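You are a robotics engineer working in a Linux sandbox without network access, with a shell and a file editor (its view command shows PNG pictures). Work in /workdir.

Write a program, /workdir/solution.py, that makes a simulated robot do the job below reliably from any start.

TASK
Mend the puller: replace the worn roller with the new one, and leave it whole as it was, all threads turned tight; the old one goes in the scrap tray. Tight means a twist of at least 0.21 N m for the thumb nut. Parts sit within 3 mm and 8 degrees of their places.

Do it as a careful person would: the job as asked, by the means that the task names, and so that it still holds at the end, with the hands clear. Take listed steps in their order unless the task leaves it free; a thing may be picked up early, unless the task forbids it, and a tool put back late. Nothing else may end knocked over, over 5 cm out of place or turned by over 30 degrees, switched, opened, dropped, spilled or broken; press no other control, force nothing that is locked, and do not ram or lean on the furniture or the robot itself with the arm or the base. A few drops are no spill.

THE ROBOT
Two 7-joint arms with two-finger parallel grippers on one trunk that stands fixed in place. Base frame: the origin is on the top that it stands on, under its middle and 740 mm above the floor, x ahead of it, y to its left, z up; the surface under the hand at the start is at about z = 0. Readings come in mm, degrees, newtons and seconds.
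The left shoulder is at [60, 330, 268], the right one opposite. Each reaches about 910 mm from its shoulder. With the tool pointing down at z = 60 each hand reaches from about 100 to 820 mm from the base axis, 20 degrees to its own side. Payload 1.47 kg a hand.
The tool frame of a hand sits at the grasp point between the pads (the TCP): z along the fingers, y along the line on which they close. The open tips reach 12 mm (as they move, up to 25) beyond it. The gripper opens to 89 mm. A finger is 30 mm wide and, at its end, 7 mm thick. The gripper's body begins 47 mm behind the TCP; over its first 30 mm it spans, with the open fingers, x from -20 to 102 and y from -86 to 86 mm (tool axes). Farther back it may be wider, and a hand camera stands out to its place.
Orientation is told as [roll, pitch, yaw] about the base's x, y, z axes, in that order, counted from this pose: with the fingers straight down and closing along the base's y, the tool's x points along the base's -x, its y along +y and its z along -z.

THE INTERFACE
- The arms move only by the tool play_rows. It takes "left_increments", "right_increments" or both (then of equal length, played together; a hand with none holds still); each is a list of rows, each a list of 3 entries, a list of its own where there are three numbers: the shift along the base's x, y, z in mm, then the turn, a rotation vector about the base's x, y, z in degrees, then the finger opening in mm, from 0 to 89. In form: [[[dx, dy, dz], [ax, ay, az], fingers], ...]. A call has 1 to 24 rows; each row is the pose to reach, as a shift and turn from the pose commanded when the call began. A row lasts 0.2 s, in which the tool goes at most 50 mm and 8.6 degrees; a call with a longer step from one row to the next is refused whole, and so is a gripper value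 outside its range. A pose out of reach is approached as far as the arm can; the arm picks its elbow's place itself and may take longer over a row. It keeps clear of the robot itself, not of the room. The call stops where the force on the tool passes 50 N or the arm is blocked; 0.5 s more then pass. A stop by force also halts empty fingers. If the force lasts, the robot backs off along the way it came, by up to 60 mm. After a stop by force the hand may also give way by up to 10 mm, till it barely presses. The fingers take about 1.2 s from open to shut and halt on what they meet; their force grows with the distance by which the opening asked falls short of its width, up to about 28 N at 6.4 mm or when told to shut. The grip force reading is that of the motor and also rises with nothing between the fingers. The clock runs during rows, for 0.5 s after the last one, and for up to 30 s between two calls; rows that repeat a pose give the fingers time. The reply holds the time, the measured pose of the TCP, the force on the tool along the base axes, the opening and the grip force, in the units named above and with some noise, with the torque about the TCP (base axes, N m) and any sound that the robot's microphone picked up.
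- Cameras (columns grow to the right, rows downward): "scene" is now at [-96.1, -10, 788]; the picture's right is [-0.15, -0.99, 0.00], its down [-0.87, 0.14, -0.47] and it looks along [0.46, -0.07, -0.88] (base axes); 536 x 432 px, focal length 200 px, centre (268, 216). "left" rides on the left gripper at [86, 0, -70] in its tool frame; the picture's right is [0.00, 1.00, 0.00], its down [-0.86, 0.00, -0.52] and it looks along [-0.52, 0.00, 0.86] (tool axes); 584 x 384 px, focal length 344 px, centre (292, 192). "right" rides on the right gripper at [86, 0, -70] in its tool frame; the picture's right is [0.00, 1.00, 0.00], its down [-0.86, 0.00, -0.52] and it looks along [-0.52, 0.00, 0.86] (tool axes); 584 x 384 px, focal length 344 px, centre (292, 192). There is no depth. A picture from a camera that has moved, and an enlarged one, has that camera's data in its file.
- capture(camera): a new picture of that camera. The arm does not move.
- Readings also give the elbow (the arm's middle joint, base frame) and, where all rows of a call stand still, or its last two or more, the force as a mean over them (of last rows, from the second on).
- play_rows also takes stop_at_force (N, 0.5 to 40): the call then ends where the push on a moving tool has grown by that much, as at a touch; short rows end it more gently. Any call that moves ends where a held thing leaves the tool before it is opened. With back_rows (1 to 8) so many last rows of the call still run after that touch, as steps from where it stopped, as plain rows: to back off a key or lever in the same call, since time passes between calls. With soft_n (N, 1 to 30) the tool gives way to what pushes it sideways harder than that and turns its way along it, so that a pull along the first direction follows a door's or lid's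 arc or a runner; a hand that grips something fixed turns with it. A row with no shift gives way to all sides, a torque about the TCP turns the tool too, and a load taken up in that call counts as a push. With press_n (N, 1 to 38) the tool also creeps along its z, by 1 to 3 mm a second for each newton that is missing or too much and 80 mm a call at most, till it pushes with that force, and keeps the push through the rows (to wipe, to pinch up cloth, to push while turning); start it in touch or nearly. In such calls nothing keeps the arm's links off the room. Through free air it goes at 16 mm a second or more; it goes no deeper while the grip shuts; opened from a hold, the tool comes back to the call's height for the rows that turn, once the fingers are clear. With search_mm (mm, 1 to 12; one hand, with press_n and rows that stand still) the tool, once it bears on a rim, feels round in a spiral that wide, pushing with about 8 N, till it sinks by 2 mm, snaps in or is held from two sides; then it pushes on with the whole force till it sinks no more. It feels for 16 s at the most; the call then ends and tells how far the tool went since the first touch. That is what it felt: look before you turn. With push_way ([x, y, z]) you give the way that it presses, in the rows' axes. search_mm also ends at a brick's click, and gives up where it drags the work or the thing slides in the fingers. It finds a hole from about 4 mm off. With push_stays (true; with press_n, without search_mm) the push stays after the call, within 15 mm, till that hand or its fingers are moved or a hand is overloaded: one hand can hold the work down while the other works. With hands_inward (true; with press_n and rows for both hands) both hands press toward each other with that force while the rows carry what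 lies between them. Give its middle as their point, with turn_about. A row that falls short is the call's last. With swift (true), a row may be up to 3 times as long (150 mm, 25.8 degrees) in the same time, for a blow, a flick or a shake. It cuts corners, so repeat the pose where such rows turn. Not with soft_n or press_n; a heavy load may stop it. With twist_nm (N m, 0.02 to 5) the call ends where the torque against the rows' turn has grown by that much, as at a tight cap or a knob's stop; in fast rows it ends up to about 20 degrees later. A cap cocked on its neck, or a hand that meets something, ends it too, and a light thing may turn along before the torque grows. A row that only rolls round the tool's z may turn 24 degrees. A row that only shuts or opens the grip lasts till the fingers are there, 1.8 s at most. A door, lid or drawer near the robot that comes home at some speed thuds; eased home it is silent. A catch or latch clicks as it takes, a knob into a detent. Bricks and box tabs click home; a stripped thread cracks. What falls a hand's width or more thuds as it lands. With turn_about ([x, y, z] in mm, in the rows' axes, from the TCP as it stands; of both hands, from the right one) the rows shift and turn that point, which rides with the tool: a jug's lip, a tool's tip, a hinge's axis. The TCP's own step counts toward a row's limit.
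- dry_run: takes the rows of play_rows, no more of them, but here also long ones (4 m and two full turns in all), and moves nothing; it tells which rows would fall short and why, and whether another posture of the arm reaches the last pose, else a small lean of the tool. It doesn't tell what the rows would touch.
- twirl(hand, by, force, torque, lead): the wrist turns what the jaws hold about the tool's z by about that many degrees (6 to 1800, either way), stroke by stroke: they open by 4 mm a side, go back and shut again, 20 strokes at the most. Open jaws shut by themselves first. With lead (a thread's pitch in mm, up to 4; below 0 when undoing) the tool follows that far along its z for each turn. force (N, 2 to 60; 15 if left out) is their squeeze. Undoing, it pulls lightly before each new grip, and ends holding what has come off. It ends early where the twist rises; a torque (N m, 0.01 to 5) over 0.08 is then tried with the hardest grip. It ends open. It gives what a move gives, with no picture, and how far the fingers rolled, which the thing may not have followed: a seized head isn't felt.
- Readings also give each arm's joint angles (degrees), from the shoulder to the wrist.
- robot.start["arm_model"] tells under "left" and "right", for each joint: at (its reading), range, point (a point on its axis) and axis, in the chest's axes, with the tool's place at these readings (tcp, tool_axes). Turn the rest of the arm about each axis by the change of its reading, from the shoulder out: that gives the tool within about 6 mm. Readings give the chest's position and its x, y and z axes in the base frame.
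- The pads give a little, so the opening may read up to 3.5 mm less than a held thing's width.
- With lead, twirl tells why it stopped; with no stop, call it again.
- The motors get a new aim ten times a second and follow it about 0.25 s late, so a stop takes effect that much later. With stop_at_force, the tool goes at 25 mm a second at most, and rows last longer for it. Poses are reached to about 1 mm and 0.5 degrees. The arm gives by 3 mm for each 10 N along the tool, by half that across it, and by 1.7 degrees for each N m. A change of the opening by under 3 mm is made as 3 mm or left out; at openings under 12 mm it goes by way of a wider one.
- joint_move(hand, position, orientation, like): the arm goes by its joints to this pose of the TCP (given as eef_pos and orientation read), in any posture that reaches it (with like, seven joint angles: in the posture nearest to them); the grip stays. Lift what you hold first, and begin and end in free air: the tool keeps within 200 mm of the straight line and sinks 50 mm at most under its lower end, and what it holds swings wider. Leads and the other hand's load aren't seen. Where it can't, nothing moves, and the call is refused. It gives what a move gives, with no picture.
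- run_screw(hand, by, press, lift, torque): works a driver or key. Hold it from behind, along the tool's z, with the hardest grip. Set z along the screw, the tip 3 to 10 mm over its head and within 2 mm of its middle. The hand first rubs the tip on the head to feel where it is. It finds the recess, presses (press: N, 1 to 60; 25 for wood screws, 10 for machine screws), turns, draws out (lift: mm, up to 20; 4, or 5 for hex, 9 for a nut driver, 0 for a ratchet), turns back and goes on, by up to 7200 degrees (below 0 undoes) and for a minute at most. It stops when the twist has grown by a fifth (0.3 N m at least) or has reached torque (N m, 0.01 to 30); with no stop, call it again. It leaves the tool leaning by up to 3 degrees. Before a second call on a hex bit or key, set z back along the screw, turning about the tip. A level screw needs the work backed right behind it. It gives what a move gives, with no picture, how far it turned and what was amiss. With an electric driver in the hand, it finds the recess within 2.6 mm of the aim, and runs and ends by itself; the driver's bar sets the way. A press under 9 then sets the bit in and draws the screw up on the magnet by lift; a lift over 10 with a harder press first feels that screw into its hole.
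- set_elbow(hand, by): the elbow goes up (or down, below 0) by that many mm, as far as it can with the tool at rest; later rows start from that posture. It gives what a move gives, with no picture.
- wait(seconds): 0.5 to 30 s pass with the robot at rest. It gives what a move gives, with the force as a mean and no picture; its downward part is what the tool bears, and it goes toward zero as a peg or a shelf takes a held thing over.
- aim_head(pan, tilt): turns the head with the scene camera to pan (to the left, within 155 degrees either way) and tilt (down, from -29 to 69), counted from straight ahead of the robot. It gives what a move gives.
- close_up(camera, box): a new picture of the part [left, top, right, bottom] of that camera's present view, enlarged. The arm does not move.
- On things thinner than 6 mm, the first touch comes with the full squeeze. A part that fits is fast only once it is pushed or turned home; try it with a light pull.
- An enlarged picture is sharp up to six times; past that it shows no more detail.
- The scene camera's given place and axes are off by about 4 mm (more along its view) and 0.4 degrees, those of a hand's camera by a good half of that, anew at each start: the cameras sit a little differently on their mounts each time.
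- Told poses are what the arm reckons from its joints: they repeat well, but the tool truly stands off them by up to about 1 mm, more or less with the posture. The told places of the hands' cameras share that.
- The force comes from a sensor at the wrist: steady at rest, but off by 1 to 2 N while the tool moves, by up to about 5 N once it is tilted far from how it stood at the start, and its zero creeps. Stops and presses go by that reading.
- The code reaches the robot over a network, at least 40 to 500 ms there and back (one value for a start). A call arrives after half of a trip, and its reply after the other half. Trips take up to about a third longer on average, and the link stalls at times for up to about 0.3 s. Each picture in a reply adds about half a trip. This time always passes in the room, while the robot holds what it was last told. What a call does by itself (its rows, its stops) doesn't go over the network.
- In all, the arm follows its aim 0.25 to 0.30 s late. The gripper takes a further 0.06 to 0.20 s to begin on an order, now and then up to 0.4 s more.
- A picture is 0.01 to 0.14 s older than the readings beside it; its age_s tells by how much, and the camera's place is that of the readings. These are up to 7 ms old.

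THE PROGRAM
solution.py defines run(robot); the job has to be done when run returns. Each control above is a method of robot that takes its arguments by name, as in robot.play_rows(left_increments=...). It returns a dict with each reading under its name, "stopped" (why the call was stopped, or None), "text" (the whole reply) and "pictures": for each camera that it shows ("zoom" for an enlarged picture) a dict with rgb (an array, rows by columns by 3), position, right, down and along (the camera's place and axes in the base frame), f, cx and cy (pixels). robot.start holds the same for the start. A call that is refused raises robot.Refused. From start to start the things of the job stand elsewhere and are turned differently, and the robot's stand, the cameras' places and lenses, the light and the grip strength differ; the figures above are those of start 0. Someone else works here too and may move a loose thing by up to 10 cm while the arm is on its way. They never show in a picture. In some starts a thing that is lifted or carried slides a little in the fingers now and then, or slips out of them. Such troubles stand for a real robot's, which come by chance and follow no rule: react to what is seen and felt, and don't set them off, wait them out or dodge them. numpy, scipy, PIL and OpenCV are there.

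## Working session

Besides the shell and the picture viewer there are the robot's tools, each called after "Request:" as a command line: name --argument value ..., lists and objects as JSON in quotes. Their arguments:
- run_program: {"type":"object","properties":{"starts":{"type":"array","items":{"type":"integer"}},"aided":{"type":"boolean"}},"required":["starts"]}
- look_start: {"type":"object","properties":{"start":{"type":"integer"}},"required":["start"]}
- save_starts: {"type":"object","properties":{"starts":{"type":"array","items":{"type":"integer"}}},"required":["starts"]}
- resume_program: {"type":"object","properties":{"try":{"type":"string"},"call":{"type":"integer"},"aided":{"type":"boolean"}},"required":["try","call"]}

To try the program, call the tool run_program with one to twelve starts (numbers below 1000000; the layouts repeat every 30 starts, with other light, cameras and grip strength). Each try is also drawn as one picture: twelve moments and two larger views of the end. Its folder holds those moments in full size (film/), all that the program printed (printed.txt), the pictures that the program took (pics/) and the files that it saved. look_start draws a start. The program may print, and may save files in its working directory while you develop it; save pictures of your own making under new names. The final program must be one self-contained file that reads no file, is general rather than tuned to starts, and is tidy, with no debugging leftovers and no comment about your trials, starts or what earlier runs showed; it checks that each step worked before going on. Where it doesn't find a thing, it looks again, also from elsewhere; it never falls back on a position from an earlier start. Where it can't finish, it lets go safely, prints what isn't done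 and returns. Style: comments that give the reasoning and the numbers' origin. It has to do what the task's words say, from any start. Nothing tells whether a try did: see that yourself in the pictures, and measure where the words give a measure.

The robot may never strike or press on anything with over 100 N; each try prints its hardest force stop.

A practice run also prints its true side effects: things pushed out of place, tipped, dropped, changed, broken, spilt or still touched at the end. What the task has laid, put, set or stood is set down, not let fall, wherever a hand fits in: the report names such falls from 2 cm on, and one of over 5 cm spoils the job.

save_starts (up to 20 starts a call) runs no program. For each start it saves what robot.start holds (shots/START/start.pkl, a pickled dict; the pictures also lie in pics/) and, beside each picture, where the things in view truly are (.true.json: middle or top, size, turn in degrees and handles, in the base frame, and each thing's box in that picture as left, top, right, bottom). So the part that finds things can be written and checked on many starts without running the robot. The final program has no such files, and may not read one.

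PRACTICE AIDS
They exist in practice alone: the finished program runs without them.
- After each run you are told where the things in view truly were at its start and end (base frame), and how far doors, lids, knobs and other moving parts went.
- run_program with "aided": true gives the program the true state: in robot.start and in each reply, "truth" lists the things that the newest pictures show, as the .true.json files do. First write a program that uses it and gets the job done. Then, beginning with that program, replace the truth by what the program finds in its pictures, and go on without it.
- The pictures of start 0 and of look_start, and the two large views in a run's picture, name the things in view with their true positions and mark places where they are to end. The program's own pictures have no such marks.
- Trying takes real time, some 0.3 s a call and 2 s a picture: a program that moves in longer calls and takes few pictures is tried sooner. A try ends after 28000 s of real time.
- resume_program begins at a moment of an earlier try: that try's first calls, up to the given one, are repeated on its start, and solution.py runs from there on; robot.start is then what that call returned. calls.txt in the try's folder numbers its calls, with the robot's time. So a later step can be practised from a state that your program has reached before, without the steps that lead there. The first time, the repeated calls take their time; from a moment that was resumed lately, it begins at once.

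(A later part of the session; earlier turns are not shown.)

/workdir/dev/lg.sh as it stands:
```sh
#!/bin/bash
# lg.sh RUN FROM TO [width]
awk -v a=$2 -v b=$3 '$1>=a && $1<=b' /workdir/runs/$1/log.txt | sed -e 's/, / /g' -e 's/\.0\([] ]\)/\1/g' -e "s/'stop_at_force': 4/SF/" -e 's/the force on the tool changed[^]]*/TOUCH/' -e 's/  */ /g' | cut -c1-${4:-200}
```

Request:
run_program --starts '[59,60,61,62,63,64,65,66,67,68,69,70]'

```text
start 59: the program ran to its end; ended at 1278 s after 589 calls; force stops 0; side effects: none; picture: runs/037_start59/film.png
truly, at the start (base frame, mm): knurled roller middle [230.0, -13.0, 52.0], turned -90.0 degrees; new roller middle [122.0, 80.0, 30.0], turned 156.0 degrees; bearing bridge middle [230.0, 10.0, 89.0], turned -90.0 degrees; thumb nut middle [230.0, 82.0, 102.0], turned -90.0 degrees; thumb nut middle [230.0, -62.0, 102.0], turned -90.0 degrees; worn roller middle [230.0, 33.0, 52.0], turned -90.0 degrees; scrap tray top [260.0, -260.0, 4.0], turned -94.0 degrees; scrap tray middle [260.0, -260.0, 20.0], turned -94.0 degrees; film puller leaflet middle [509.0, 6.0, 133.0], turned -105.0 degrees
truly, at the end (base frame, mm): knurled roller middle [230.0, -13.0, 52.0], turned -90.0 degrees; new roller middle [230.0, 33.0, 52.0], turned -148.0 degrees; bearing bridge middle [230.0, 11.0, 89.0], turned -90.0 degrees; thumb nut middle [230.0, 82.0, 102.0], turned 141.0 degrees; thumb nut middle [230.0, -62.0, 102.0], turned 1.0 degrees; worn roller middle [260.0, -256.0, 34.0], turned 146.0 degrees; scrap tray top [260.0, -260.0, 4.0], turned -94.0 degrees; hinge rod middle [183.0, 1039.0, 19.0], turned -90.0 degrees; hinge rod middle [149.0, 1039.0, 19.0], turned -90.0 degrees; rod rest middle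 [200.0, 1045.0, 10.0], turned -90.0 degrees
The puller is mended.
t=1278 calls=589

start 60: the program ran to its end; ended at 851 s after 408 calls; force stops 0; side effects: none; picture: runs/037_start60/film.png
truly, at the start (base frame, mm): knurled roller middle [330.0, -13.0, 52.0], turned -90.0 degrees; new roller middle [221.0, -89.0, 30.0], turned -5.0 degrees; bearing bridge middle [330.0, 10.0, 89.0], turned -90.0 degrees; thumb nut middle [330.0, 82.0, 102.0], turned -90.0 degrees; thumb nut middle [330.0, -62.0, 102.0], turned -90.0 degrees; worn roller middle [330.0, 33.0, 52.0], turned -90.0 degrees; scrap tray top [360.0, -260.0, 4.0], turned -94.0 degrees; film puller leaflet middle [624.0, 37.0, 133.0], turned -96.0 degrees; scrap tray middle [360.0, -260.0, 20.0], turned -94.0 degrees
truly, at the end (base frame, mm): knurled roller middle [330.0, -13.0, 52.0], turned -90.0 degrees; new roller middle [330.0, 32.0, 52.0], turned 32.0 degrees; bearing bridge middle [330.0, 11.0, 89.0], turned -90.0 degrees; thumb nut middle [330.0, 82.0, 102.0], turned 9.0 degrees; thumb nut middle [330.0, -62.0, 102.0], turned -14.0 degrees; worn roller middle [356.0, -256.0, 34.0], turned -93.0 degrees; scrap tray top [360.0, -260.0, 4.0], turned -94.0 degrees
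The puller is mended.
t=850 calls=408

start 61: the program ran to its end; ended at 781 s after 378 calls; force stops 0; side effects: none; picture: runs/037_start61/film.png
truly, at the start (base frame, mm): knurled roller middle [330.0, -13.0, 52.0], turned -90.0 degrees; new roller middle [417.0, 193.0, 30.0], turned -138.0 degrees; bearing bridge middle [330.0, 10.0, 89.0], turned -90.0 degrees; thumb nut middle [330.0, 82.0, 102.0], turned -90.0 degrees; thumb nut middle [330.0, -62.0, 102.0], turned -90.0 degrees; worn roller middle [330.0, 33.0, 52.0], turned -90.0 degrees; scrap tray top [360.0, -260.0, 4.0], turned -94.0 degrees; film puller leaflet middle [617.0, -67.0, 133.0], turned -99.0 degrees; scrap tray middle [360.0, -260.0, 20.0], turned -94.0 degrees
truly, at the end (base frame, mm): knurled roller middle [330.0, -13.0, 52.0], turned -90.0 degrees; new roller middle [330.0, 33.0, 52.0], turned -88.0 degrees; bearing bridge middle [331.0, 10.0, 89.0], turned -90.0 degrees; thumb nut middle [330.0, 82.0, 102.0], turned 5.0 degrees; thumb nut middle [330.0, -62.0, 102.0], turned -10.0 degrees; worn roller middle [359.0, -256.0, 34.0], turned -94.0 degrees; scrap tray top [360.0, -260.0, 4.0], turned -94.0 degrees
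The puller is mended.
t=780 calls=378

start 62: the program ran to its end; ended at 814 s after 397 calls; force stops 0; side effects: none; picture: runs/037_start62/film.png
truly, at the start (base frame, mm): knurled roller middle [330.0, 87.0, 52.0], turned -90.0 degrees; new roller middle [129.0, 198.0, 30.0], turned 114.0 degrees; bearing bridge middle [330.0, 110.0, 89.0], turned -90.0 degrees; thumb nut middle [330.0, 182.0, 102.0], turned -90.0 degrees; thumb nut middle [330.0, 38.0, 102.0], turned -90.0 degrees; worn roller middle [330.0, 133.0, 52.0], turned -90.0 degrees; scrap tray top [360.0, -160.0, 4.0], turned -94.0 degrees; film puller leaflet middle [574.0, -11.0, 133.0], turned -87.0 degrees; scrap tray middle [360.0, -160.0, 20.0], turned -94.0 degrees
truly, at the end (base frame, mm): knurled roller middle [330.0, 87.0, 52.0], turned -90.0 degrees; new roller middle [330.0, 133.0, 52.0], turned -90.0 degrees; bearing bridge middle [330.0, 110.0, 89.0], turned -90.0 degrees; thumb nut middle [330.0, 182.0, 102.0], turned 9.0 degrees; thumb nut middle [330.0, 38.0, 102.0], turned -4.0 degrees; worn roller middle [357.0, -157.0, 34.0], turned -94.0 degrees; scrap tray top [360.0, -160.0, 4.0], turned -94.0 degrees
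The puller is mended.
t=814 calls=397

start 63: the program ran to its end; ended at 1046 s after 489 calls; force stops 0; side effects: none; picture: runs/037_start63/film.png
truly, at the start (base frame, mm): knurled roller middle [180.0, 87.0, 52.0], turned -90.0 degrees; new roller middle [75.0, 83.0, 30.0], turned -113.0 degrees; bearing bridge middle [180.0, 110.0, 89.0], turned -90.0 degrees; thumb nut middle [180.0, 182.0, 102.0], turned -90.0 degrees; thumb nut middle [180.0, 38.0, 102.0], turned -90.0 degrees; worn roller middle [180.0, 133.0, 52.0], turned -90.0 degrees; scrap tray top [210.0, -160.0, 4.0], turned -94.0 degrees; film puller leaflet middle [482.0, -9.0, 133.0], turned -84.0 degrees
truly, at the end (base frame, mm): knurled roller middle [180.0, 87.0, 52.0], turned -90.0 degrees; new roller middle [180.0, 133.0, 52.0], turned -89.0 degrees; bearing bridge middle [179.0, 110.0, 89.0], turned -90.0 degrees; thumb nut middle [180.0, 182.0, 102.0], turned 28.0 degrees; thumb nut middle [180.0, 38.0, 102.0], turned 101.0 degrees; worn roller middle [207.0, -158.0, 34.0], turned -94.0 degrees
The puller is mended.
t=1046 calls=489

start 64: the program ran to its end; ended at 782 s after 379 calls; force stops 0; side effects: none; picture: runs/037_start64/film.png
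truly, at the start (base frame, mm): knurled roller middle [230.0, 87.0, 52.0], turned -90.0 degrees; new roller middle [238.0, 278.0, 30.0], turned 167.0 degrees; bearing bridge middle [230.0, 110.0, 89.0], turned -90.0 degrees; thumb nut middle [230.0, 182.0, 102.0], turned -90.0 degrees; thumb nut middle [230.0, 38.0, 102.0], turned -90.0 degrees; worn roller middle [230.0, 133.0, 52.0], turned -90.0 degrees; scrap tray top [260.0, -160.0, 4.0], turned -94.0 degrees; film puller leaflet middle [546.0, 137.0, 133.0], turned -86.0 degrees; scrap tray middle [260.0, -160.0, 20.0], turned -94.0 degrees
truly, at the end (base frame, mm): knurled roller middle [230.0, 87.0, 52.0], turned -90.0 degrees; new roller middle [230.0, 133.0, 52.0], turned 152.0 degrees; bearing bridge middle [230.0, 111.0, 89.0], turned -90.0 degrees; thumb nut middle [230.0, 182.0, 102.0], turned 22.0 degrees; thumb nut middle [230.0, 38.0, 102.0], turned 6.0 degrees; worn roller middle [259.0, -159.0, 34.0], turned -94.0 degrees
The puller is mended.
t=782 calls=379

start 65: the program ran to its end; ended at 836 s after 376 calls; force stops 0; side effects: none; picture: runs/037_start65/film.png
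truly, at the start (base frame, mm): knurled roller middle [280.0, -13.0, 52.0], turned -90.0 degrees; new roller middle [147.0, -3.0, 30.0], turned -35.0 degrees; bearing bridge middle [280.0, 10.0, 89.0], turned -90.0 degrees; thumb nut middle [280.0, 82.0, 102.0], turned -90.0 degrees; thumb nut middle [280.0, -62.0, 102.0], turned -90.0 degrees; worn roller middle [280.0, 33.0, 52.0], turned -90.0 degrees; scrap tray top [310.0, -260.0, 4.0], turned -94.0 degrees; film puller leaflet middle [523.0, 17.0, 133.0], turned -81.0 degrees; scrap tray middle [310.0, -260.0, 20.0], turned -94.0 degrees
truly, at the end (base frame, mm): knurled roller middle [280.0, -13.0, 52.0], turned -90.0 degrees; new roller middle [280.0, 33.0, 52.0], turned 29.0 degrees; bearing bridge middle [280.0, 11.0, 89.0], turned -90.0 degrees; thumb nut middle [280.0, 82.0, 102.0], turned 12.0 degrees; thumb nut middle [280.0, -62.0, 102.0], turned -14.0 degrees; worn roller middle [306.0, -255.0, 34.0], turned -94.0 degrees; scrap tray top [310.0, -260.0, 4.0], turned -94.0 degrees; hinge rod middle [233.0, 1039.0, 19.0], turned -90.0 degrees; rod rest middle [250.0, 1045.0, 10.0], turned -90.0 degrees
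The puller is mended.
t=836 calls=376

start 66: the program ran to its end; ended at 1308 s after 616 calls; force stops 0; side effects: none; picture: runs/037_start66/film.png
truly, at the start (base frame, mm): knurled roller middle [230.0, -13.0, 52.0], turned -90.0 degrees; new roller middle [346.0, 89.0, 30.0], turned -91.0 degrees; bearing bridge middle [230.0, 10.0, 89.0], turned -90.0 degrees; thumb nut middle [230.0, 82.0, 102.0], turned -90.0 degrees; thumb nut middle [230.0, -62.0, 102.0], turned -90.0 degrees; worn roller middle [230.0, 33.0, 52.0], turned -90.0 degrees; scrap tray top [260.0, -260.0, 4.0], turned -94.0 degrees; scrap tray middle [260.0, -260.0, 20.0], turned -94.0 degrees; film puller leaflet middle [555.0, -30.0, 133.0], turned -90.0 degrees
truly, at the end (base frame, mm): knurled roller middle [230.0, -13.0, 52.0], turned -90.0 degrees; new roller middle [230.0, 33.0, 52.0], turned -93.0 degrees; bearing bridge middle [230.0, 11.0, 89.0], turned -90.0 degrees; thumb nut middle [230.0, 82.0, 102.0], turned 18.0 degrees; thumb nut middle [230.0, -62.0, 102.0], turned -168.0 degrees; worn roller middle [262.0, -264.0, 26.0], turned 176.0 degrees; scrap tray top [260.0, -260.0, 4.0], turned -94.0 degrees
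The puller is mended.
t=1308 calls=616

start 67: the program ran to its end; ended at 721 s after 367 calls; force stops 0; side effects: none; picture: runs/037_start67/film.png
truly, at the start (base frame, mm): knurled roller middle [230.0, 37.0, 52.0], turned -90.0 degrees; new roller middle [119.0, 133.0, 30.0], turned -68.0 degrees; bearing bridge middle [230.0, 60.0, 89.0], turned -90.0 degrees; thumb nut middle [230.0, 132.0, 102.0], turned -90.0 degrees; thumb nut middle [230.0, -12.0, 102.0], turned -90.0 degrees; worn roller middle [230.0, 83.0, 52.0], turned -90.0 degrees; scrap tray top [260.0, -210.0, 4.0], turned -94.0 degrees; film puller leaflet middle [497.0, -73.0, 133.0], turned -80.0 degrees
truly, at the end (base frame, mm): knurled roller middle [230.0, 37.0, 52.0], turned -90.0 degrees; new roller middle [230.0, 82.0, 52.0], turned -90.0 degrees; bearing bridge middle [230.0, 60.0, 89.0], turned -90.0 degrees; thumb nut middle [230.0, 132.0, 102.0], turned 15.0 degrees; thumb nut middle [230.0, -12.0, 102.0], turned -53.0 degrees; worn roller middle [257.0, -206.0, 34.0], turned -94.0 degrees
The puller is mended.
t=721 calls=367

start 68: the program ran to its end; ended at 798 s after 367 calls; force stops 0; side effects: none; picture: runs/037_start68/film.png
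truly, at the start (base frame, mm): knurled roller middle [280.0, 37.0, 52.0], turned -90.0 degrees; new roller middle [233.0, 251.0, 30.0], turned 120.0 degrees; bearing bridge middle [280.0, 60.0, 89.0], turned -90.0 degrees; thumb nut middle [280.0, 132.0, 102.0], turned -90.0 degrees; thumb nut middle [280.0, -12.0, 102.0], turned -90.0 degrees; worn roller middle [280.0, 83.0, 52.0], turned -90.0 degrees; scrap tray top [310.0, -210.0, 4.0], turned -94.0 degrees; film puller leaflet middle [579.0, -42.0, 133.0], turned -91.0 degrees; scrap tray middle [310.0, -210.0, 20.0], turned -94.0 degrees
truly, at the end (base frame, mm): knurled roller middle [280.0, 37.0, 52.0], turned -90.0 degrees; new roller middle [280.0, 83.0, 52.0], turned 150.0 degrees; bearing bridge middle [280.0, 61.0, 89.0], turned -90.0 degrees; thumb nut middle [280.0, 132.0, 102.0], turned 12.0 degrees; thumb nut middle [280.0, -12.0, 102.0], turned -1.0 degrees; worn roller middle [307.0, -208.0, 34.0], turned -94.0 degrees; scrap tray top [310.0, -210.0, 4.0], turned -94.0 degrees
The puller is mended.
t=798 calls=367

start 69: the program ran to its end; ended at 778 s after 374 calls; force stops 0; side effects: none; picture: runs/037_start69/film.png
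truly, at the start (base frame, mm): knurled roller middle [280.0, -13.0, 52.0], turned -90.0 degrees; new roller middle [222.0, 196.0, 30.0], turned 32.0 degrees; bearing bridge middle [280.0, 10.0, 89.0], turned -90.0 degrees; thumb nut middle [280.0, 82.0, 102.0], turned -90.0 degrees; thumb nut middle [280.0, -62.0, 102.0], turned -90.0 degrees; worn roller middle [280.0, 33.0, 52.0], turned -90.0 degrees; scrap tray top [310.0, -260.0, 4.0], turned -94.0 degrees; film puller leaflet middle [507.0, 53.0, 133.0], turned -95.0 degrees; scrap tray middle [310.0, -260.0, 20.0], turned -94.0 degrees
truly, at the end (base frame, mm): knurled roller middle [280.0, -13.0, 52.0], turned -90.0 degrees; new roller middle [280.0, 33.0, 52.0], turned 29.0 degrees; bearing bridge middle [280.0, 11.0, 89.0], turned -90.0 degrees; thumb nut middle [280.0, 82.0, 102.0], turned 14.0 degrees; thumb nut middle [280.0, -62.0, 102.0], turned -10.0 degrees; worn roller middle [304.0, -255.0, 34.0], turned -94.0 degrees; scrap tray top [310.0, -260.0, 4.0], turned -94.0 degrees
The puller is mended.
t=778 calls=374

start 70: the program ran to its end; ended at 1016 s after 507 calls; force stops 0; side effects: none; picture: runs/037_start70/film.png
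truly, at the start (base frame, mm): knurled roller middle [280.0, -113.0, 52.0], turned -90.0 degrees; new roller middle [138.0, 65.0, 30.0], turned 122.0 degrees; bearing bridge middle [280.0, -90.0, 89.0], turned -90.0 degrees; thumb nut middle [280.0, -18.0, 102.0], turned -90.0 degrees; thumb nut middle [280.0, -162.0, 102.0], turned -90.0 degrees; worn roller middle [280.0, -67.0, 52.0], turned -90.0 degrees; film puller leaflet middle [545.0, -56.0, 133.0], turned -74.0 degrees; scrap tray middle [310.0, -360.0, 20.0], turned -94.0 degrees
truly, at the end (base frame, mm): knurled roller middle [280.0, -113.0, 52.0], turned -90.0 degrees; new roller middle [280.0, -67.0, 52.0], turned 149.0 degrees; bearing bridge middle [280.0, -89.0, 89.0], turned -90.0 degrees; thumb nut middle [280.0, -18.0, 102.0], turned 5.0 degrees; thumb nut middle [280.0, -162.0, 102.0], turned -22.0 degrees; worn roller middle [310.0, -359.0, 34.0], turned 26.0 degrees; scrap tray top [310.0, -360.0, 4.0], turned -94.0 degrees
The puller is mended.
t=1016 calls=507
```

```bash
cd /workdir && for s in 59 63 66 70; do echo "== $s"; python dev/ev.py 037_start$s | sed -e 's/ | [0-9]* no-take//g' -e 's/ | [0-9]* examine |/ |/g' -e 's/\.[0-9]*//g' -e 's/ t0>/>/g' -e 's/examine  //g' -e 's/ | [0-9]* G (right [0-9]* 0 0)//g' | cut -c1-1800; done; python dev/slips.py '037*'; python dev/marg.py '037*' 2>&1 | tail -15 | cut -c1-250
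```

```text
== 59
35 lift_off | 83 put_down | 91 lift_off | 138 put_down | 146 lift_off | 152 put_down | 160 lift_off | 178 put_down | 204 pick | 210 put_down | 234 pick | 240 put_down | 264 pick | 270 put_down | 290 no-look_close | 291 search | 304 (ROLLER <329 -112 60 y-81>) | 314 pick | 320 put_down | 345 pick | 351 put_down | 362 !! scrap Failure (the worn roller cannot be set in the tray) | 382 pick | 406 pick | 411 lower | 413 lower | 434 pick | 440 lower | 460 pick | 469 lower | 510 tighten | 530 pick | 535 lower | 576 tighten
== 63
33 lift_off | 81 put_down | 89 lift_off | 135 put_down | 143 lift_off | 149 put_down | 157 lift_off | 192 pick | 197 lower | 199 lower | 220 pick | 224 lower | 244 pick | 249 lower | 290 tighten | 310 pick | 318 lower | 355 tighten | 374 !! tighten Failure (a thumb nut does not get tight) | 384 lift_off | 435 lower | 476 tighten
== 66
34 lift_off | 82 put_down | 90 lift_off | 136 !! draw_off Dropped (thumb nut) | 140 lift_off | 149 put_down | 157 lift_off | 163 put_down | 171 lift_off | 177 !! draw_off Dropped (worn roller) | 181 lift_off | 195 put_down | 222 pick | 229 put_down | 254 pick | 261 put_down | 286 pick | 293 put_down | 320 pick | 321 !! go Dropped (worn roller) | 326 search | 349 (LYING <360 225 44 y88>) | 369 pick | 396 pick | 401 lower | 403 lower | 422 no-look_close | 423 search | 436 (BRIDGE <408 -86 10 y-99>) | 438 G (right 0 0 -1) | 446 pick | 446 put_down | 468 pick | 472 lower | 492 pick | 497 lower | 538 tighten | 558 pick | 562 lower | 603 tighten
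== 70
34 lift_off | 82 put_down | 90 lift_off | 136 put_down | 144 lift_off | 150 put_down | 160 lift_off | 177 put_down | 261 !! go Dropped (worn roller) | 267 search | 288 (ROLLER <266 113 60 y16>) | 302 pick | 330 pick | 335 lower | 337 lower | 360 pick | 364 lower | 384 pick | 389 lower | 429 tighten | 449 pick | 454 lower | 495 tighten
037_start59 
037_start60 
037_start61 165 worn@(0 23 118)->pins  1.00
037_start62 154 bridge@(-110 -8 94)->BRIDGE -113 -9
037_start63 
037_start64 
037_start65 
037_start66 136 nut@(0 -72 149)->pins  7.75; 177 worn@(0 22 115)->pins  1.08; 321 worn@(130 169 180)->LYING 131 215
037_start67 
037_start68 
037_start69 
037_start70 261 worn@(-6 195 174)->ROLLER -12 203
calib q 12 med 0.95 low [(0.94, '03760'), (0.94, '03761'), (0.94, '03764')] high 
in_hand q Shapeblue 13 med 0.98 low [(0.97, '03761'), (0.97, '03762'), (0.97, '03764')] high 
in_hand q Shapebrass 30 med 0.94 low [(0.89, '03769'), (0.91, '03762'), (0.91, '03764')] high 
in_hand q Shapered 14 med 0.99 low [(0.97, '03764'), (0.98, '03759'), (0.98, '03766')] high 
nut at torque stop 25 med 0.03 low [(0.0, '03759'), (0.0, '03760'), (0.0, '03760')] high [(0.4, '03759'), (0.47, '03764'), (0.55, '03770'), (0.81, '03762'), (1.04, '03763'), (1.16, '03768')]
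pins q Shapeblue 12 med 0.93 low [(0.9, '03764'), (0.92, '03759'), (0.92, '03762')] high 
pins q Shapebrass 27 med 0.94 low [(0.81, '03767'), (0.89, '03768'), (0.91, '03765')] high 
pins q Shapered 14 med 0.92 low [(0.91, '03761'), (0.91, '03761'), (0.91, '03762')] high 
seated bridge 12 med 0.00 low [(0.0, '03759'), (0.0, '03760'), (0.0, '03761')] high [(0.0, '03766'), (0.0, '03767'), (0.0, '03768'), (0.0, '03769'), (0.0, '03770'), (0.56, '03762')]
seated new roller 12 med 1.63 low [(1.0, '03761'), (1.27, '03763'), (1.29, '03769')] high [(1.64, '03770'), (1.78, '03768'), (1.8, '03766'), (1.89, '03764'), (1.94, '03762'), (2.34, '03767')]
```

```bash
cd /workdir && dev/lg.sh 037_start59 160 180 210 | grep -v " fit \| land \| dry \|recognise"; echo; dev/lg.sh 037_start63 355 374 330 | grep "twir"
```

```text
 160 334.2 play r 5 [0 0 152.4] [0 0 0] 42 -> [340.6 99.3 180.2] [0 0 -87.2] F [0 -0.1 0.8] M 0 w 42.2 j137 [2 61 -21] 
 160 334.2 << set_down ( right <340.00 100.00 27.00 y-87.1 t0.0>) = True
 160 334.2 >> scrap ( worn roller)
 160 334.2 >> fetch ( worn roller)
 160 334.2 >> lift_off ( worn roller)
 160 334.2 >> reach_down ( worn roller -90.30)
 161 335.8 play r 4 [-110.6 -66.6 0] [0 -0.1 -3.1] 42 -> [229.6 33.5 179.5] [0.4 0 -90.1] F [0.1 0.1 0.4] M 0 w 42.2 j137 [-1 62 -43] 
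 162 337.1 play r 1 [0 0 0] [0 0 0] 56 -> [229.6 33.7 179.6] [0.3 -0.1 -90] F [0 0.1 0.5] M 0 w 56.4 j137 [-1 62 -43] 
 163 338.2 play r 2 [-0.1 -0.1 -59.8] [0 0.1 -0.1] 56 -> [229.2 33.8 120.2] [0 -0.1 -90] F [0.3 0 0.3] M 0.01 w 56.4 j137 [-8 73 -37] 
 164 341.6 play r 6 [-0 -0 -45.1] [0 0 0] 56 {SF.0} -> [229.3 33.2 75.6] [0.1 0 -90.1] F [-0.6 -0.1 0.5] M 0 w 56.4 j137 [-41 107 -36] 
 164 341.6 << sink (right <229.43 33.26 75.00 y-90.3 t0.0> 5) = 0.60
 164 341.6 << reach_down ( worn roller -90.30) = grip(ROLLER <0.00 0.00 7.00 y0 t0.0> 44.00)
 165 343.6 play r 1 [0 0 0] [0 0 0] 0 -> [229.6 33.2 75.7] [0 0 -90.1] F [-1.1 -2.6 5.2] M -0.01 w 43.2 j137 [-41 107 -36] 
 165 343.6 >> draw_off ( right)
 166 345.2 play r 3 [0 0 100] [0 0 0] 0 {SF.0} -> [229.6 32.8 87.6] [0 0 -90.1] F [0.6 -0.1 -0.1] M 0.01 w 43.2 j137 [-33 98 -31] ["stopped in row 1 (right hand): TOUCH]
 167 346.1 play r 1 [0.1 -0 0] [0 0 0] 0 -> [229.6 32.9 87.4] [0 0 -90.1] F [0.1 -0.3 -0.7] M 0.01 w 43.2 j137 [-33 98 -31] 
 168 347.4 play r 2 [0 0 87.4] [0 0 0] 0 {SF.0} -> [229.1 33.3 89.5] [0.4 0.1 -90.1] F [0.6 -0.1 -0.6] M 0.01 w 43.2 j137 [-32 98 -27] ["stopped in row 1 (right hand): TOUCH]
 169 348.4 play r 1 [0.1 -0 0] [0 0 0] 0 -> [229.2 33.2 89.4] [0.4 0.1 -90.1] F [0.1 0 -0.8] M 0.01 w 43.2 j137 [-32 98 -27] 
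 170 349.6 play r 2 [0 0 85.5] [0 0 0] 0 {SF.0} -> [229.8 32.8 92.6] [0.1 0.1 -90.1] F [0.5 0.2 -1] M 0 w 43.2 j137 [-30 95 -23] ["stopped in row 1 (right hand): TOUCH]
 171 350.6 play r 1 [0.1 0 0] [0 0 0] 0 -> [229.5 32.8 92.3] [0.2 0 -90.1] F [-0.1 0 -1.1] M 0 w 43.2 j137 [-30 95 -23] 
 172 354.6 play r 2 [0 0 82.4] [0 0 0] 0 {SF.0} -> [230 32.9 176.2] [0.1 0.1 -90.1] F [0.1 -0.3 -0.8] M 0 w 43.2 j137 [-49 117 -7] 
 172 354.6 << draw_off ( right) = True
 172 354.6 << lift_off ( worn roller) = right
 172 354.6 << fetch ( worn roller) = right
 172 354.6 >> see_tray ( right)
 173 355.5 play r 1 [0 -0 5] [0 -0 -0] 0 -> [229.6 33.6 180.8] [0.1 0 -90.1] F [-0.2 0 -0.9] M 0 w 43.2 j137 [-49 118 -7] 
 174 360.3 play r 20 [26.5 -291.2 -0.2] [-0.1 0.1 -4] 0 -> [255.5 -257.7 180.3] [0 -0.2 -94.3] F [-0.1 0.2 -0.8] M 0 w 43.2 j137 [-105 137 -22] 
 175 360.3 capture {'camera': 'right'} 
 175 360.3 << look ( right scrap tray) = True
 175 360.3 >> set_down ( right <256.08 -257.98 57.00 y-94.2 t0.1>)
 176 365.3 play r 18 [-0 -0 -31.1] [0 0 0] 0 {SF.0} -> [256.1 -257.8 149] [0 -0.1 -94.3] F [-0.4 0 -1.1] M 0.01 w 43.2 j137 [-107 132 -22] 
 176 365.3 << sink (right <256.08 -257.98 149.00 y-94.2 t0.1> 40) = 0.00
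 177 370.2 play r 18 [-0 -0 -40] [0 0 0] 0 {SF.0} -> [256.6 -257.8 109.5] [0 -0.1 -94.3] F [-0.2 -0.1 -0.8] M 0 w 43.2 j137 [-94 116 -10] 
 177 370.2 << sink (right <256.08 -257.98 109.00 y-94.2 t0.1> 40) = 0.50
 178 372.5 play r 18 [-0 -0 -40] [0 0 0] 0 {SF.0} -> [256.3 -257.6 100.2] [0 -0.1 -94.2] F [-0.2 0.1 -0.6] M 0.01 w 43.2 j137 [-88 112 -6] ["right hand out of reach approached as far as the arm can: row 6 (row 
 178 372.5 << sink (right <256.08 -257.98 69.00 y-94.2 t0.1> 40) = 31.20
 178 372.5 << creep (right <256.08 -257.98 69.00 y-94.2 t0.1> [0. 0. 1.]) = 31.20
 178 372.5 << set_down ( right <256.08 -257.98 57.00 y-94.2 t0.1>) = False
 178 372.5 >> put_down ( right)
 180 374.7 play r 4 [0 0 74.8] [-0 0 -0] 0 -> [256.1 -257.7 175.6] [0 -0.1 -94.2] F [-0.1 -0.1 -1] M 0 w 43.2 j137 [-84 131 -6] 

 359 748.3 twir r {'hand': 'right' 'by': 90 'force': 28 'torque': 0.36 'lead': 1.25} -> [179.5 37.8 120.5] [-0.2 0.3 -137.6] F [0 0.8 0.3] M -0.01 w 44.9 j137 [-37 110 48] ['fingers rolled: 90.0' 'strokes: 2']
 364 760.8 twir r {'hand': 'right' 'by': 90 'force': 28 'torque': 0.36 'lead': 1.25} -> [180.5 38.4 121.4] [-0.1 -0.1 -138.1] F [-0.1 0.8 0.2] M -0.01 w 44.9 j137 [-35 108 49] ['fingers rolled: 90.0' 'strokes: 2']
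 369 773.3 twir r {'hand': 'right' 'by': 90 'force': 28 'torque': 0.29 'lead': 1.25} -> [180.4 38.3 120.1] [0.2 0.3 -137.6] F [-0.1 0.6 0.2] M -0.01 w 44.9 j137 [-35 108 50] ['fingers rolled: 90.0' 'strokes: 2']
 374 786 twir r {'hand': 'right' 'by': 90 'force': 28 'torque': 0.29 'lead': 1.25} -> [180.8 38.3 120.5] [-0.2 -0.2 -138.4] F [-0.1 0.5 0] M -0.02 w 44.9 j137 [-35 107 50] ['fingers rolled: 90.0' 'strokes: 2']
```

```bash
cd /workdir && awk '$1==178' runs/037_start59/log.txt | grep -o "out of reach.*" | cut -c1-300; for s in 66 70; do grep "out of reach\|<< set_down.*False" runs/037_start$s/log.txt | sed -e 's/, / /g' -e 's/  */ /g' -e 's/F \[.*w / w /' | cut -c1-260 | head -5; done;  dev/lg.sh 037_start59 380 392 200 | grep "play\|set_down"; echo; dev/lg.sh 037_start63 340 360 190 | grep -v " fit \| land \| dry "; grep -c "out of reach" runs/03[17]*/log.txt | grep -v ":0"
```

```text
out of reach, approached as far as the arm can: row 6 (row 6: the arm would meet the robot's body; short by 4.0 mm and 0.0 degrees)"]
 195 383.1 play r 18 [-0.0 -0.0 -40.0] [0.0 0.0 0.0] 0 {'stop_at_force': 4.0} -> [258.8 -261.3 97.7] [0.1 -0.1 -93.8]  w 7: the arm would meet the robot's body; short by 4.0 mm and 0.0 degrees)"]
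 195 383.1 << set_down ( right <259.05 -261.64 57.00 y-93.8 t0.1>) = False
 229 463.8 play r 18 [-0.0 -0.0 -40.0] [0.0 0.0 0.0] 0 {'stop_at_force': 4.0} -> [259.1 -260.5 97.9] [0.0 0.0 -93.8]  w 7: the arm would meet the robot's body; short by 5.0 mm and 0.0 degrees)"]
 229 463.8 << set_down ( right <259.07 -260.43 57.00 y-94.1 t0.0>) = False
 261 543.2 play r 18 [-0.0 -0.0 -40.0] [0.0 0.0 0.0] 0 {'stop_at_force': 4.0} -> [258.7 -263.1 99.8] [0.0 0.1 -93.8]  w 6: the arm would meet the robot's body; short by 4.0 mm and 0.0 degrees)"]
 177 341.5 << set_down ( right <309.30 -360.08 57.00 y86.1 t0.0>) = False
 186 366.4 << set_down ( right <280.00 100.00 53.00 y-117.1 t0.0>) = False
 194 384.0 << set_down ( right <240.00 100.00 53.00 y-112.7 t0.0>) = False
 202 402.1 << set_down ( right <320.00 100.00 53.00 y-103.2 t0.0>) = False
 210 420.7 << set_down ( right <280.00 100.00 53.00 y-153.1 t0.0>) = False
 380 828.2 play r 10 [-0 -0 -10] [0 0 0] 56 {SF.0} -> [319.8 -60.5 92.5] [-0.1 0 -134.1] F [0.3 -0.4 0.7] M 0.01 w 55.4 j137 [-22 70 -14] 
 381 832.7 play r 19 [-0 -0 -40] [0 0 0] 56 {SF.0} -> [319.5 -60.3 52.1] [-0.1 0 -134.1] F [0.8 0 1.1] M 0.01 w 55.4 j137 [-58 106 -11] 
 382 834.6 play r 1 [0 0 0] [0 0 0] 0 -> [319.8 -60.2 53.3] [0.1 -0.2 -134.3] F [0.5 0.4 1] M 0.01 w 43.2 j137 [-57 105 -11] 
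 383 836.8 play r 7 [0 -0 127] [-0 -0 -0] 0 -> [319.2 -60.3 180.1] [0.2 -0.1 -134.4] F [0.4 -0.2 -0.7] M 0.01 w 43.2 j137 [-14 56 -20] 
 384 840.1 play r 13 [-60 -196.7 -0] [0 0 40.1] 0 -> [259.2 -257.2 179.8] [0.2 -0.2 -94.2] F [0.7 -0.5 -0.9] M 0.01 w 43.2 j137 [1 18 -81] 
 385 840.1 >> set_down ( right <259.44 -257.03 57.00 y-94.2 t0.1>)
 386 845.1 play r 18 [-0 -0 -30.9] [0 0 0] 0 {SF.0} -> [259.4 -257.2 148.8] [0.2 -0.2 -94.3] F [0.7 -0.4 -0.6] M 0.01 w 43.2 j137 [2 20 -80] 
 387 849.4 play r 18 [-0 -0 -40] [0 0 0] 0 {SF.0} -> [259.8 -256.7 109] [0.2 -0.2 -94.3] F [0.7 0 -0.2] M 0.01 w 43.2 j137 [3 23 -80] 
 388 853.8 play r 18 [-0 -0 -40] [0 0 0] 0 {SF.0} -> [259.5 -257.1 68.8] [0.2 -0.2 -94.3] F [0.6 -0.3 -0.1] M 0.01 w 43.2 j137 [4 25 -81] 
 389 857.4 play r 17 [-0 -0 -17] [0 0 0] 0 {SF.0} -> [259.6 -257 57.3] [0.2 -0.2 -94.3] F [0.7 -0.1 1] M 0.01 w 43.2 j137 [4 25 -81] ["stopped in row 15 (right hand): TOUCH]
 390 858.7 play r 1 [0 0 0] [0 0 0] 56 -> [259.6 -257 57.3] [0.2 -0.2 -94.3] F [0.7 -0.1 0.8] M 0.01 w 55.4 j137 [4 25 -81] 
 391 860.2 play r 4 [0 0 122.7] [0 0 0] 56 -> [259.3 -257 180.4] [0.3 -0.1 -94.3] F [0.7 -0.3 1.2] M 0.01 w 55.4 j137 [1 18 -80] 
 391 860.2 << set_down ( right <259.44 -257.03 57.00 y-94.2 t0.1>) = True
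 392 861.2 play r 1 [0.1 -3.4 0] [0.2 0.2 -0] 56 -> [259.4 -260.5 180.5] [-0.1 0.2 -94.3] F [0.3 -0.1 1.1] M 0.01 w 55.4 j137 [1 17 -81] 

 340 704.6 play r 10 [0 0 0] [0 0 230] 40.4 -> [178.7 38.5 124.4] [0.4 0 7.5] F [-0.4 0.5 0] M 0 w 40.1 j137 [-25 101 -80] 
 341 706.1 play r 1 [0 0 0] [0 0 0] 0 -> [179.3 37.8 123.9] [0.2 0.1 7.3] F [0.1 -2 0.3] M -0.02 w 28.8 j137 [-25 101 -80] 
 342 709.2 play r 10 [0 0 -0.8] [0 0 -230] 0 {'twist_nm': 0.1} -> [180.3 37.5 123.2] [0.2 0.2 136.7] F [1.3 -5.1 3.4] M 0.01 w 27.6 j137 [-58 130 123] 
 343 711.3 play r 1 [0 0 0] [0 0 0] 40.4 -> [180.3 37.5 123.1] [0.1 0.2 136.4] F [-0.4 0.5 0.4] M -0.01 w 40.1 j137 [-58 130 124] 
 344 714 play r 10 [0 0 0] [0 0 230] 40.4 -> [178.9 39.2 122.9] [0.4 0.1 7.4] F [-0.2 0.6 0.4] M -0.01 w 40.1 j137 [-25 100 -80] 
 345 715.5 play r 1 [0 0 0] [0 0 0] 0 -> [179.4 37.9 122.6] [0.1 0.1 7.2] F [0.7 -2 0] M -0.03 w 28.8 j137 [-25 100 -80] 
 346 718.6 play r 10 [0 0 -0.8] [0 0 -230] 0 {'twist_nm': 0.1} -> [179.9 37.9 122] [0.2 0.1 137] F [2.3 -2.2 0.1] M 0.02 w 27.6 j137 [-56 128 124] 
 347 720.8 play r 1 [0 0 0] [0 0 0] 40.4 -> [179.9 38 122] [0.2 0.1 136.6] F [0 0.7 0] M -0.01 w 40.1 j137 [-56 128 124] 
 348 723.5 play r 10 [0 0 0] [0 0 230] 40.4 -> [178.8 38.6 122.7] [0.5 0.2 7.3] F [-0.4 0.5 0] M -0.01 w 40.1 j137 [-24 100 -78] 
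 349 725 play r 1 [0 0 0] [0 0 0] 0 -> [179 37.7 122.6] [0.2 0.2 7] F [0.1 -2.1 0.7] M -0.03 w 28.8 j137 [-24 100 -78] 
 350 728.9 play r 10 [0 0 -0.8] [0 0 -230] 0 {'twist_nm': 0.1} -> [180.5 37.6 121.6] [0.4 0.3 136.8] F [2.7 -3.5 2.9] M 0.02 w 27.6 j137 [-55 127 124] 
 351 731 play r 1 [0 0 0] [0 0 0] 40.4 -> [180.5 37.6 121.5] [0.3 0.3 136.6] F [-0.1 0.7 0.1] M -0.02 w 40.1 j137 [-55 127 124] 
 352 733.8 play r 10 [0 0 0] [0 0 230] 40.4 -> [179.4 39.1 121.8] [0.3 0.1 7.3] F [0.2 1.1 0.3] M -0.02 w 40.1 j137 [-23 100 -77] 
 353 735.3 play r 1 [0 0 0] [0 0 0] 0 -> [179.2 37.8 121.2] [0.2 0.2 7.2] F [0.4 -2.4 0.4] M -0.04 w 28.8 j137 [-24 100 -77] 
 354 736.5 play r 10 [0 0 -0.8] [0 0 -230] 0 {'twist_nm': 0.1} -> [179.4 38 121.2] [0.1 0.1 -19.3] F [1.1 -1.9 0.1] M -0.04 w 27.6 j137 [-25 100 -54] ['stopped in row 3 (right hand): the tor
 355 736.5 capture {'camera': 'right'} 
 355 736.5 << height_on_pins ( view thumb nut) = 1.04
 355 736.5 >> tighten ( right thumb nut)
 356 738.2 play r 1 [0 0 0] [0 0 0] 40.4 -> [179.4 38 121.1] [0.1 0.2 -18.7] F [0 0.7 0.1] M -0.01 w 40.1 j137 [-25 100 -55] 
 357 739.3 play r 2 [0 0 -0.2] [0 0 -28.7] 40.4 -> [179.9 38 121] [0.2 0.1 -47.9] F [-0.1 0.5 0.5] M -0.01 w 40.1 j137 [-28 102 -30] 
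 358 740.8 play r 1 [0 0 0] [0 0 0] 0 -> [179.7 38 121.1] [0.1 0.1 -47.8] F [-0.7 0.2 0.8] M -0.02 w 29.5 j137 [-28 102 -30] 
 359 748.3 twir r {'hand': 'right' 'by': 90 'force': 28 'torque': 0.36 'lead': 1.25} -> [179.5 37.8 120.5] [-0.2 0.3 -137.6] F [0 0.8 0.3] M -0.01 w 44.9 j137 [-37 110 48] ['fingers rolled: 
 360 749.4 play r 1 [0 0 0] [0 0 0] 40.4 -> [179.7 37.8 120.3] [-0.2 0.3 -137.6] F [0 0.7 0.4] M -0.02 w 40.8 j137 [-37 110 48] 
runs/031_start48/log.txt:6
runs/031_start53/log.txt:1
runs/031_start55/log.txt:1
runs/037_start59/log.txt:6
runs/037_start66/log.txt:4
runs/037_start67/log.txt:1
```

```bash
cd /workdir && dev/lg.sh 037_start70 166 187 260 | grep -v " fit \| land \| dry \|recognise\|<< sink\|<< creep" | cut -c1-260; dev/lg.sh 037_start70 188 262 220 | grep "set_down\|join\|!!\|TOUCH" | cut -c1-180
```

```text
 166 313.9 play r 3 [0 0 100] [0 0 0] 0 {SF.0} -> [279.7 -66.9 75.9] [-0.1 0.1 -90] F [1.3 -0.1 0] M 0 w 43.2 j137 [14 37 -48] ["stopped in row 1 (right hand): TOUCH]
 167 314.7 play r 1 [0.2 -0 0] [0 0 0] 0 -> [279.7 -66.9 75.9] [-0.1 0.1 -90] F [0.7 -0.2 -0.3] M 0 w 43.2 j137 [14 37 -48] 
 168 319.2 play r 3 [0 0 99.1] [0 0 0] 0 {SF.0} -> [278.9 -67.1 176] [0 0.1 -90] F [-0.5 0.4 -1.4] M 0 w 43.2 j137 [18 31 -52] 
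 168 319.2 << draw_off ( right) = True
 168 319.2 << lift_off ( worn roller) = right
 168 319.2 << fetch ( worn roller) = right
 168 319.2 >> see_tray ( right)
 169 320.3 play r 1 [0 0 5] [-0 0 -0] 0 -> [278.8 -67 180.4] [-0.1 0.1 -90] F [-0.4 -0.2 -1.4] M 0 w 43.2 j137 [18 30 -52] 
 170 325.7 play r 24 [30.8 -283.3 -0.1] [-0.2 0.1 -176.7] 0 -> [310.6 -350.1 180.6] [0 -0.2 93.4] F [0.1 0 -1.1] M 0.01 w 43.2 j137 [-38 30 60] 
 171 326.5 play r 1 [-1 -10 -0] [0 0 -7.4] 0 -> [309.1 -359.9 180.5] [0 -0.1 86.3] F [-0.3 0.4 -1.1] M 0.01 w 43.2 j137 [-40 30 64] 
 172 326.5 capture {'camera': 'right'} 
 172 326.5 << look ( right scrap tray) = True
 172 326.5 >> set_down ( right <309.30 -360.08 57.00 y86.1 t0.0>)
 173 331.2 play r 18 [-0 -0 -31.2] [0 0 0] 0 {SF.0} -> [308.9 -360.2 148.9] [0 -0.1 85.8] F [0.1 0 -1.1] M 0.01 w 43.2 j137 [-39 33 65] 
 174 335.4 play r 18 [-0 -0 -40] [0 0 0] 0 {SF.0} -> [308.9 -360.1 109.3] [0 -0.1 85.9] F [0 0.4 -1.2] M 0.01 w 43.2 j137 [-40 38 64] 
 175 339.4 play r 18 [-0 -0 -40] [0 0 0] 0 {SF.0} -> [309.3 -360.3 75.5] [0 0 85.8] F [-0.2 0.3 0.4] M 0.01 w 43.2 j137 [-40 41 64] ["stopped in row 17 (right hand): TOUCH]
 176 340.2 play r 1 [-0 0 0] [0 0 0] 0 -> [309.4 -360.3 75.5] [0 0 85.8] F [-0.2 0.4 0.3] M 0.01 w 43.2 j137 [-40 41 64] 
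 177 341.5 play r 7 [-0 -0 -6.5] [0 0 0] 0 {SF.0} -> [309.4 -360.3 75.5] [0 0 85.8] F [-0.1 0.6 0.5] M 0.01 w 43.2 j137 [-40 41 64] ["stopped in row 4 (right hand): TOUCH]
 177 341.5 << set_down ( right <309.30 -360.08 57.00 y86.1 t0.0>) = False
 177 341.5 >> put_down ( right)
 179 343.7 play r 5 [0 0 99.5] [0 0 0] 0 -> [308.9 -360.4 175.7] [0 -0.1 85.8] F [-0.3 0.2 -1] M 0 w 43.2 j137 [-40 30 65] 
 180 349.1 play r 24 [27.2 270.2 -0.1] [-0 -0 107.7] 0 -> [336.5 -89.3 175.3] [-0.1 0 -166.5] F [0 0.2 -1.3] M 0.01 w 43.2 j137 [-7 46 12] 
 181 351.9 play r 11 [-56.4 190.1 -0.1] [0 -0 49.4] 0 -> [280 100.3 174.7] [-0.2 0.1 -116.9] F [0 0.6 -1.8] M 0.02 w 43.2 j137 [2 64 10] 
 181 351.9 >> set_down ( right <280.00 100.00 53.00 y-117.1 t0.0>)
 182 356.1 play r 18 [-0 -0 -29.9] [0 0 0] 0 {SF.0} -> [280.2 100.1 145.1] [-0.2 0.1 -116.9] F [0.2 0.2 -1.1] M 0.01 w 43.2 j137 [5 61 13] 
 183 360.3 play r 18 [-0 -0 -40] [0 0 0] 0 {SF.0} -> [280.1 100 104.2] [-0.2 0.1 -116.9] F [0 0.6 -1.3] M 0.01 w 43.2 j137 [9 56 17] 
 184 364.3 play r 18 [-0 -0 -40] [0 0 0] 0 {SF.0} -> [279.8 100.6 71.3] [-0.1 0.1 -116.9] F [0.1 -0.3 0.4] M 0 w 43.2 j137 [13 51 20] ["stopped in row 17 (right hand): TOUCH]
 185 365.1 play r 1 [0 -0 0] [0 0 0] 0 -> [279.8 100.6 71.3] [-0.1 0.1 -116.9] F [0.1 0 0.4] M 0.01 w 43.2 j137 [13 51 20] 
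 186 366.4 play r 7 [-0 -0 -6.3] [0 0 0] 0 {SF.0} -> [279.8 100.6 71.3] [-0.1 0.1 -116.9] F [0.3 0 0.5] M 0.01 w 43.2 j137 [13 51 20] ["stopped in row 4 (right hand): TOUCH]
 186 366.4 << set_down ( right <280.00 100.00 53.00 y-117.1 t0.0>) = False
 189 369.6 >> set_down ( right <240.00 100.00 53.00 y-112.7 t0.0>)
 192 382 play r 18 [-0 -0 -40] [0 0 0] 0 {SF.0} -> [239.5 99.5 71.5] [-0.1 0 -112.8] F [0.6 -0.1 0.2] M 0 w 43.2 j137 [14 54 20] ["stopped in row 17 (right hand): TOUCH]
 194 384 play r 7 [-0 -0 -6.5] [0 0 0] 0 {SF.0} -> [239.6 99.5 71.5] [-0.1 0 -112.8] F [0.4 0 0.2] M 0.01 w 43.2 j137 [14 54 20] ["stopped in row 3 (right hand): TOUCH]
 194 384 << set_down ( right <240.00 100.00 53.00 y-112.7 t0.0>) = False
 197 387.5 >> set_down ( right <320.00 100.00 53.00 y-103.2 t0.0>)
 200 399.9 play r 18 [-0 -0 -40] [0 0 0] 0 {SF.0} -> [320.6 100.2 71.4] [0.4 0 -102.9] F [0.1 -0.4 0.2] M 0.02 w 43.2 j137 [11 51 4] ["stopped in row 17 (right hand): TOUCH]
 202 402.1 play r 7 [-0 -0 -6.4] [0 0 0] 0 {SF.0} -> [320.6 100.2 71.4] [0.3 0 -103] F [0.3 -0.3 0.3] M 0.02 w 43.2 j137 [11 51 4] ["stopped in row 4 (right hand): TOUCH]
 202 402.1 << set_down ( right <320.00 100.00 53.00 y-103.2 t0.0>) = False
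 205 406 >> set_down ( right <280.00 100.00 53.00 y-153.1 t0.0>)
 208 418.5 play r 18 [-0 -0 -40] [0 0 0] 0 {SF.0} -> [280 100.1 71.5] [0 0 -153] F [-0.3 0 0.5] M 0 w 43.2 j137 [17 47 54] ["stopped in row 17 (right hand): TOUCH]
 210 420.7 play r 7 [-0 -0 -6.5] [0 0 0] 0 {SF.0} -> [280 100.1 71.5] [0 0 -153] F [-0.3 0.5 0.4] M 0.01 w 43.2 j137 [17 47 54] ["stopped in row 4 (right hand): TOUCH]
 210 420.7 << set_down ( right <280.00 100.00 53.00 y-153.1 t0.0>) = False
 213 425.1 >> set_down ( right <280.00 100.00 53.00 y-81.1 t0.0>)
 216 437.8 play r 18 [-0 -0 -40] [0 0 0] 0 {SF.0} -> [279.9 100.3 71.4] [0.1 0.1 -81.4] F [-0.1 0 0.7] M 0.01 w 43.2 j137 [12 53 -14] ["stopped in row 18 (right hand): TOUCH]
 218 440 play r 7 [-0 -0 -6.4] [0 0 0] 0 {SF.0} -> [279.9 100.1 71.4] [0.1 0.1 -81.4] F [-0.1 0.2 0.7] M 0.01 w 43.2 j137 [12 53 -14] ["stopped in row 4 (right hand): TOUCH]
 218 440 << set_down ( right <280.00 100.00 53.00 y-81.1 t0.0>) = False
 221 444.3 >> set_down ( right <240.00 100.00 53.00 y-148.7 t0.0>)
 224 456.7 play r 18 [-0 -0 -40] [0 0 0] 0 {SF.0} -> [239.9 100.6 71.4] [0 0 -148.5] F [0.2 0.1 0.5] M 0 w 43.2 j137 [18 50 54] ["stopped in row 17 (right hand): TOUCH]
 226 458.9 play r 7 [-0 -0 -6.4] [0 0 0] 0 {SF.0} -> [239.9 100.6 71.3] [-0.1 0 -148.5] F [0.4 0 0.5] M 0 w 43.2 j137 [18 50 53] ["stopped in row 4 (right hand): TOUCH]
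 226 458.9 << set_down ( right <240.00 100.00 53.00 y-148.7 t0.0>) = False
 229 463.3 >> set_down ( right <240.00 100.00 53.00 y-76.7 t0.0>)
 232 475.7 play r 18 [-0 -0 -40] [0 0 0] 0 {SF.0} -> [239.5 99.2 71.1] [-0.1 -0.1 -76.6] F [0 0.2 0.6] M 0.01 w 43.2 j137 [14 54 -16] ["stopped in row 17 (right hand): TOUCH]
 234 477.7 play r 7 [-0 -0 -6.1] [0 0 0] 0 {SF.0} -> [240.2 99.2 71.3] [-0.1 0 -76.6] F [-0.3 0.3 0] M 0.01 w 43.2 j137 [14 54 -16] ["stopped in row 3 (right hand): TOUCH]
 234 477.7 << set_down ( right <240.00 100.00 53.00 y-76.7 t0.0>) = False
 237 481.4 >> set_down ( right <280.00 140.00 53.00 y-115.1 t0.0>)
 240 493.9 play r 18 [-0 -0 -40] [0 0 0] 0 {SF.0} -> [279.9 140.4 71.3] [0.1 -0.1 -115.2] F [0.4 -0.2 0.2] M 0.01 w 43.2 j137 [24 44 20] ["stopped in row 17 (right hand): TOUCH]
 242 496.1 play r 7 [-0 -0 -6.3] [0 0 0] 0 {SF.0} -> [279.9 140.4 71.3] [0.1 -0.1 -115.2] F [0.3 -0.1 0.5] M 0.01 w 43.2 j137 [24 44 20] ["stopped in row 4 (right hand): TOUCH]
 242 496.1 << set_down ( right <280.00 140.00 53.00 y-115.1 t0.0>) = False
 245 499.3 >> set_down ( right <320.00 120.00 53.00 y-138 t0.0>)
 248 511.9 play r 18 [-0 -0 -40] [0 0 0] 0 {SF.0} -> [319.8 119.8 71.3] [0.1 -0.2 -137.9] F [0.5 -0.3 0.4] M 0 w 43.2 j137 [23 39 35] ["stopped in row 18 (right hand): TOUCH]
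 250 514.1 play r 7 [-0 -0 -6.3] [0 0 0] 0 {SF.0} -> [319.8 119.8 71.3] [0.1 -0.1 -137.9] F [0.3 0.1 0.5] M 0 w 43.2 j137 [23 39 35] ["stopped in row 4 (right hand): TOUCH]
 250 514.1 << set_down ( right <320.00 120.00 53.00 y-138 t0.0>) = False
 253 517.5 >> set_down ( right <240.00 140.00 53.00 y-110.9 t0.0>)
 256 530 play r 18 [-0 -0 -40] [0 0 0] 0 {SF.0} -> [240.2 140.1 71.2] [0 0 -111.2] F [0.1 -0.1 -0.1] M 0.01 w 43.2 j137 [27 44 18] ["stopped in row 17 (right hand): TOUCH]
 258 532.1 play r 7 [-0 -0 -6.2] [0 0 0] 0 {SF.0} -> [240.2 140.1 71.2] [0 0 -111.1] F [-0.1 0.2 0.2] M 0.01 w 43.2 j137 [27 44 18] ["stopped in row 4 (right hand): TOUCH]
 258 532.1 << set_down ( right <240.00 140.00 53.00 y-110.9 t0.0>) = False
 261 536.3 !! go Dropped (worn roller)
 261 536.3 !! put_down Dropped (worn roller)
 261 536.3 !! scrap Dropped (worn roller)
```

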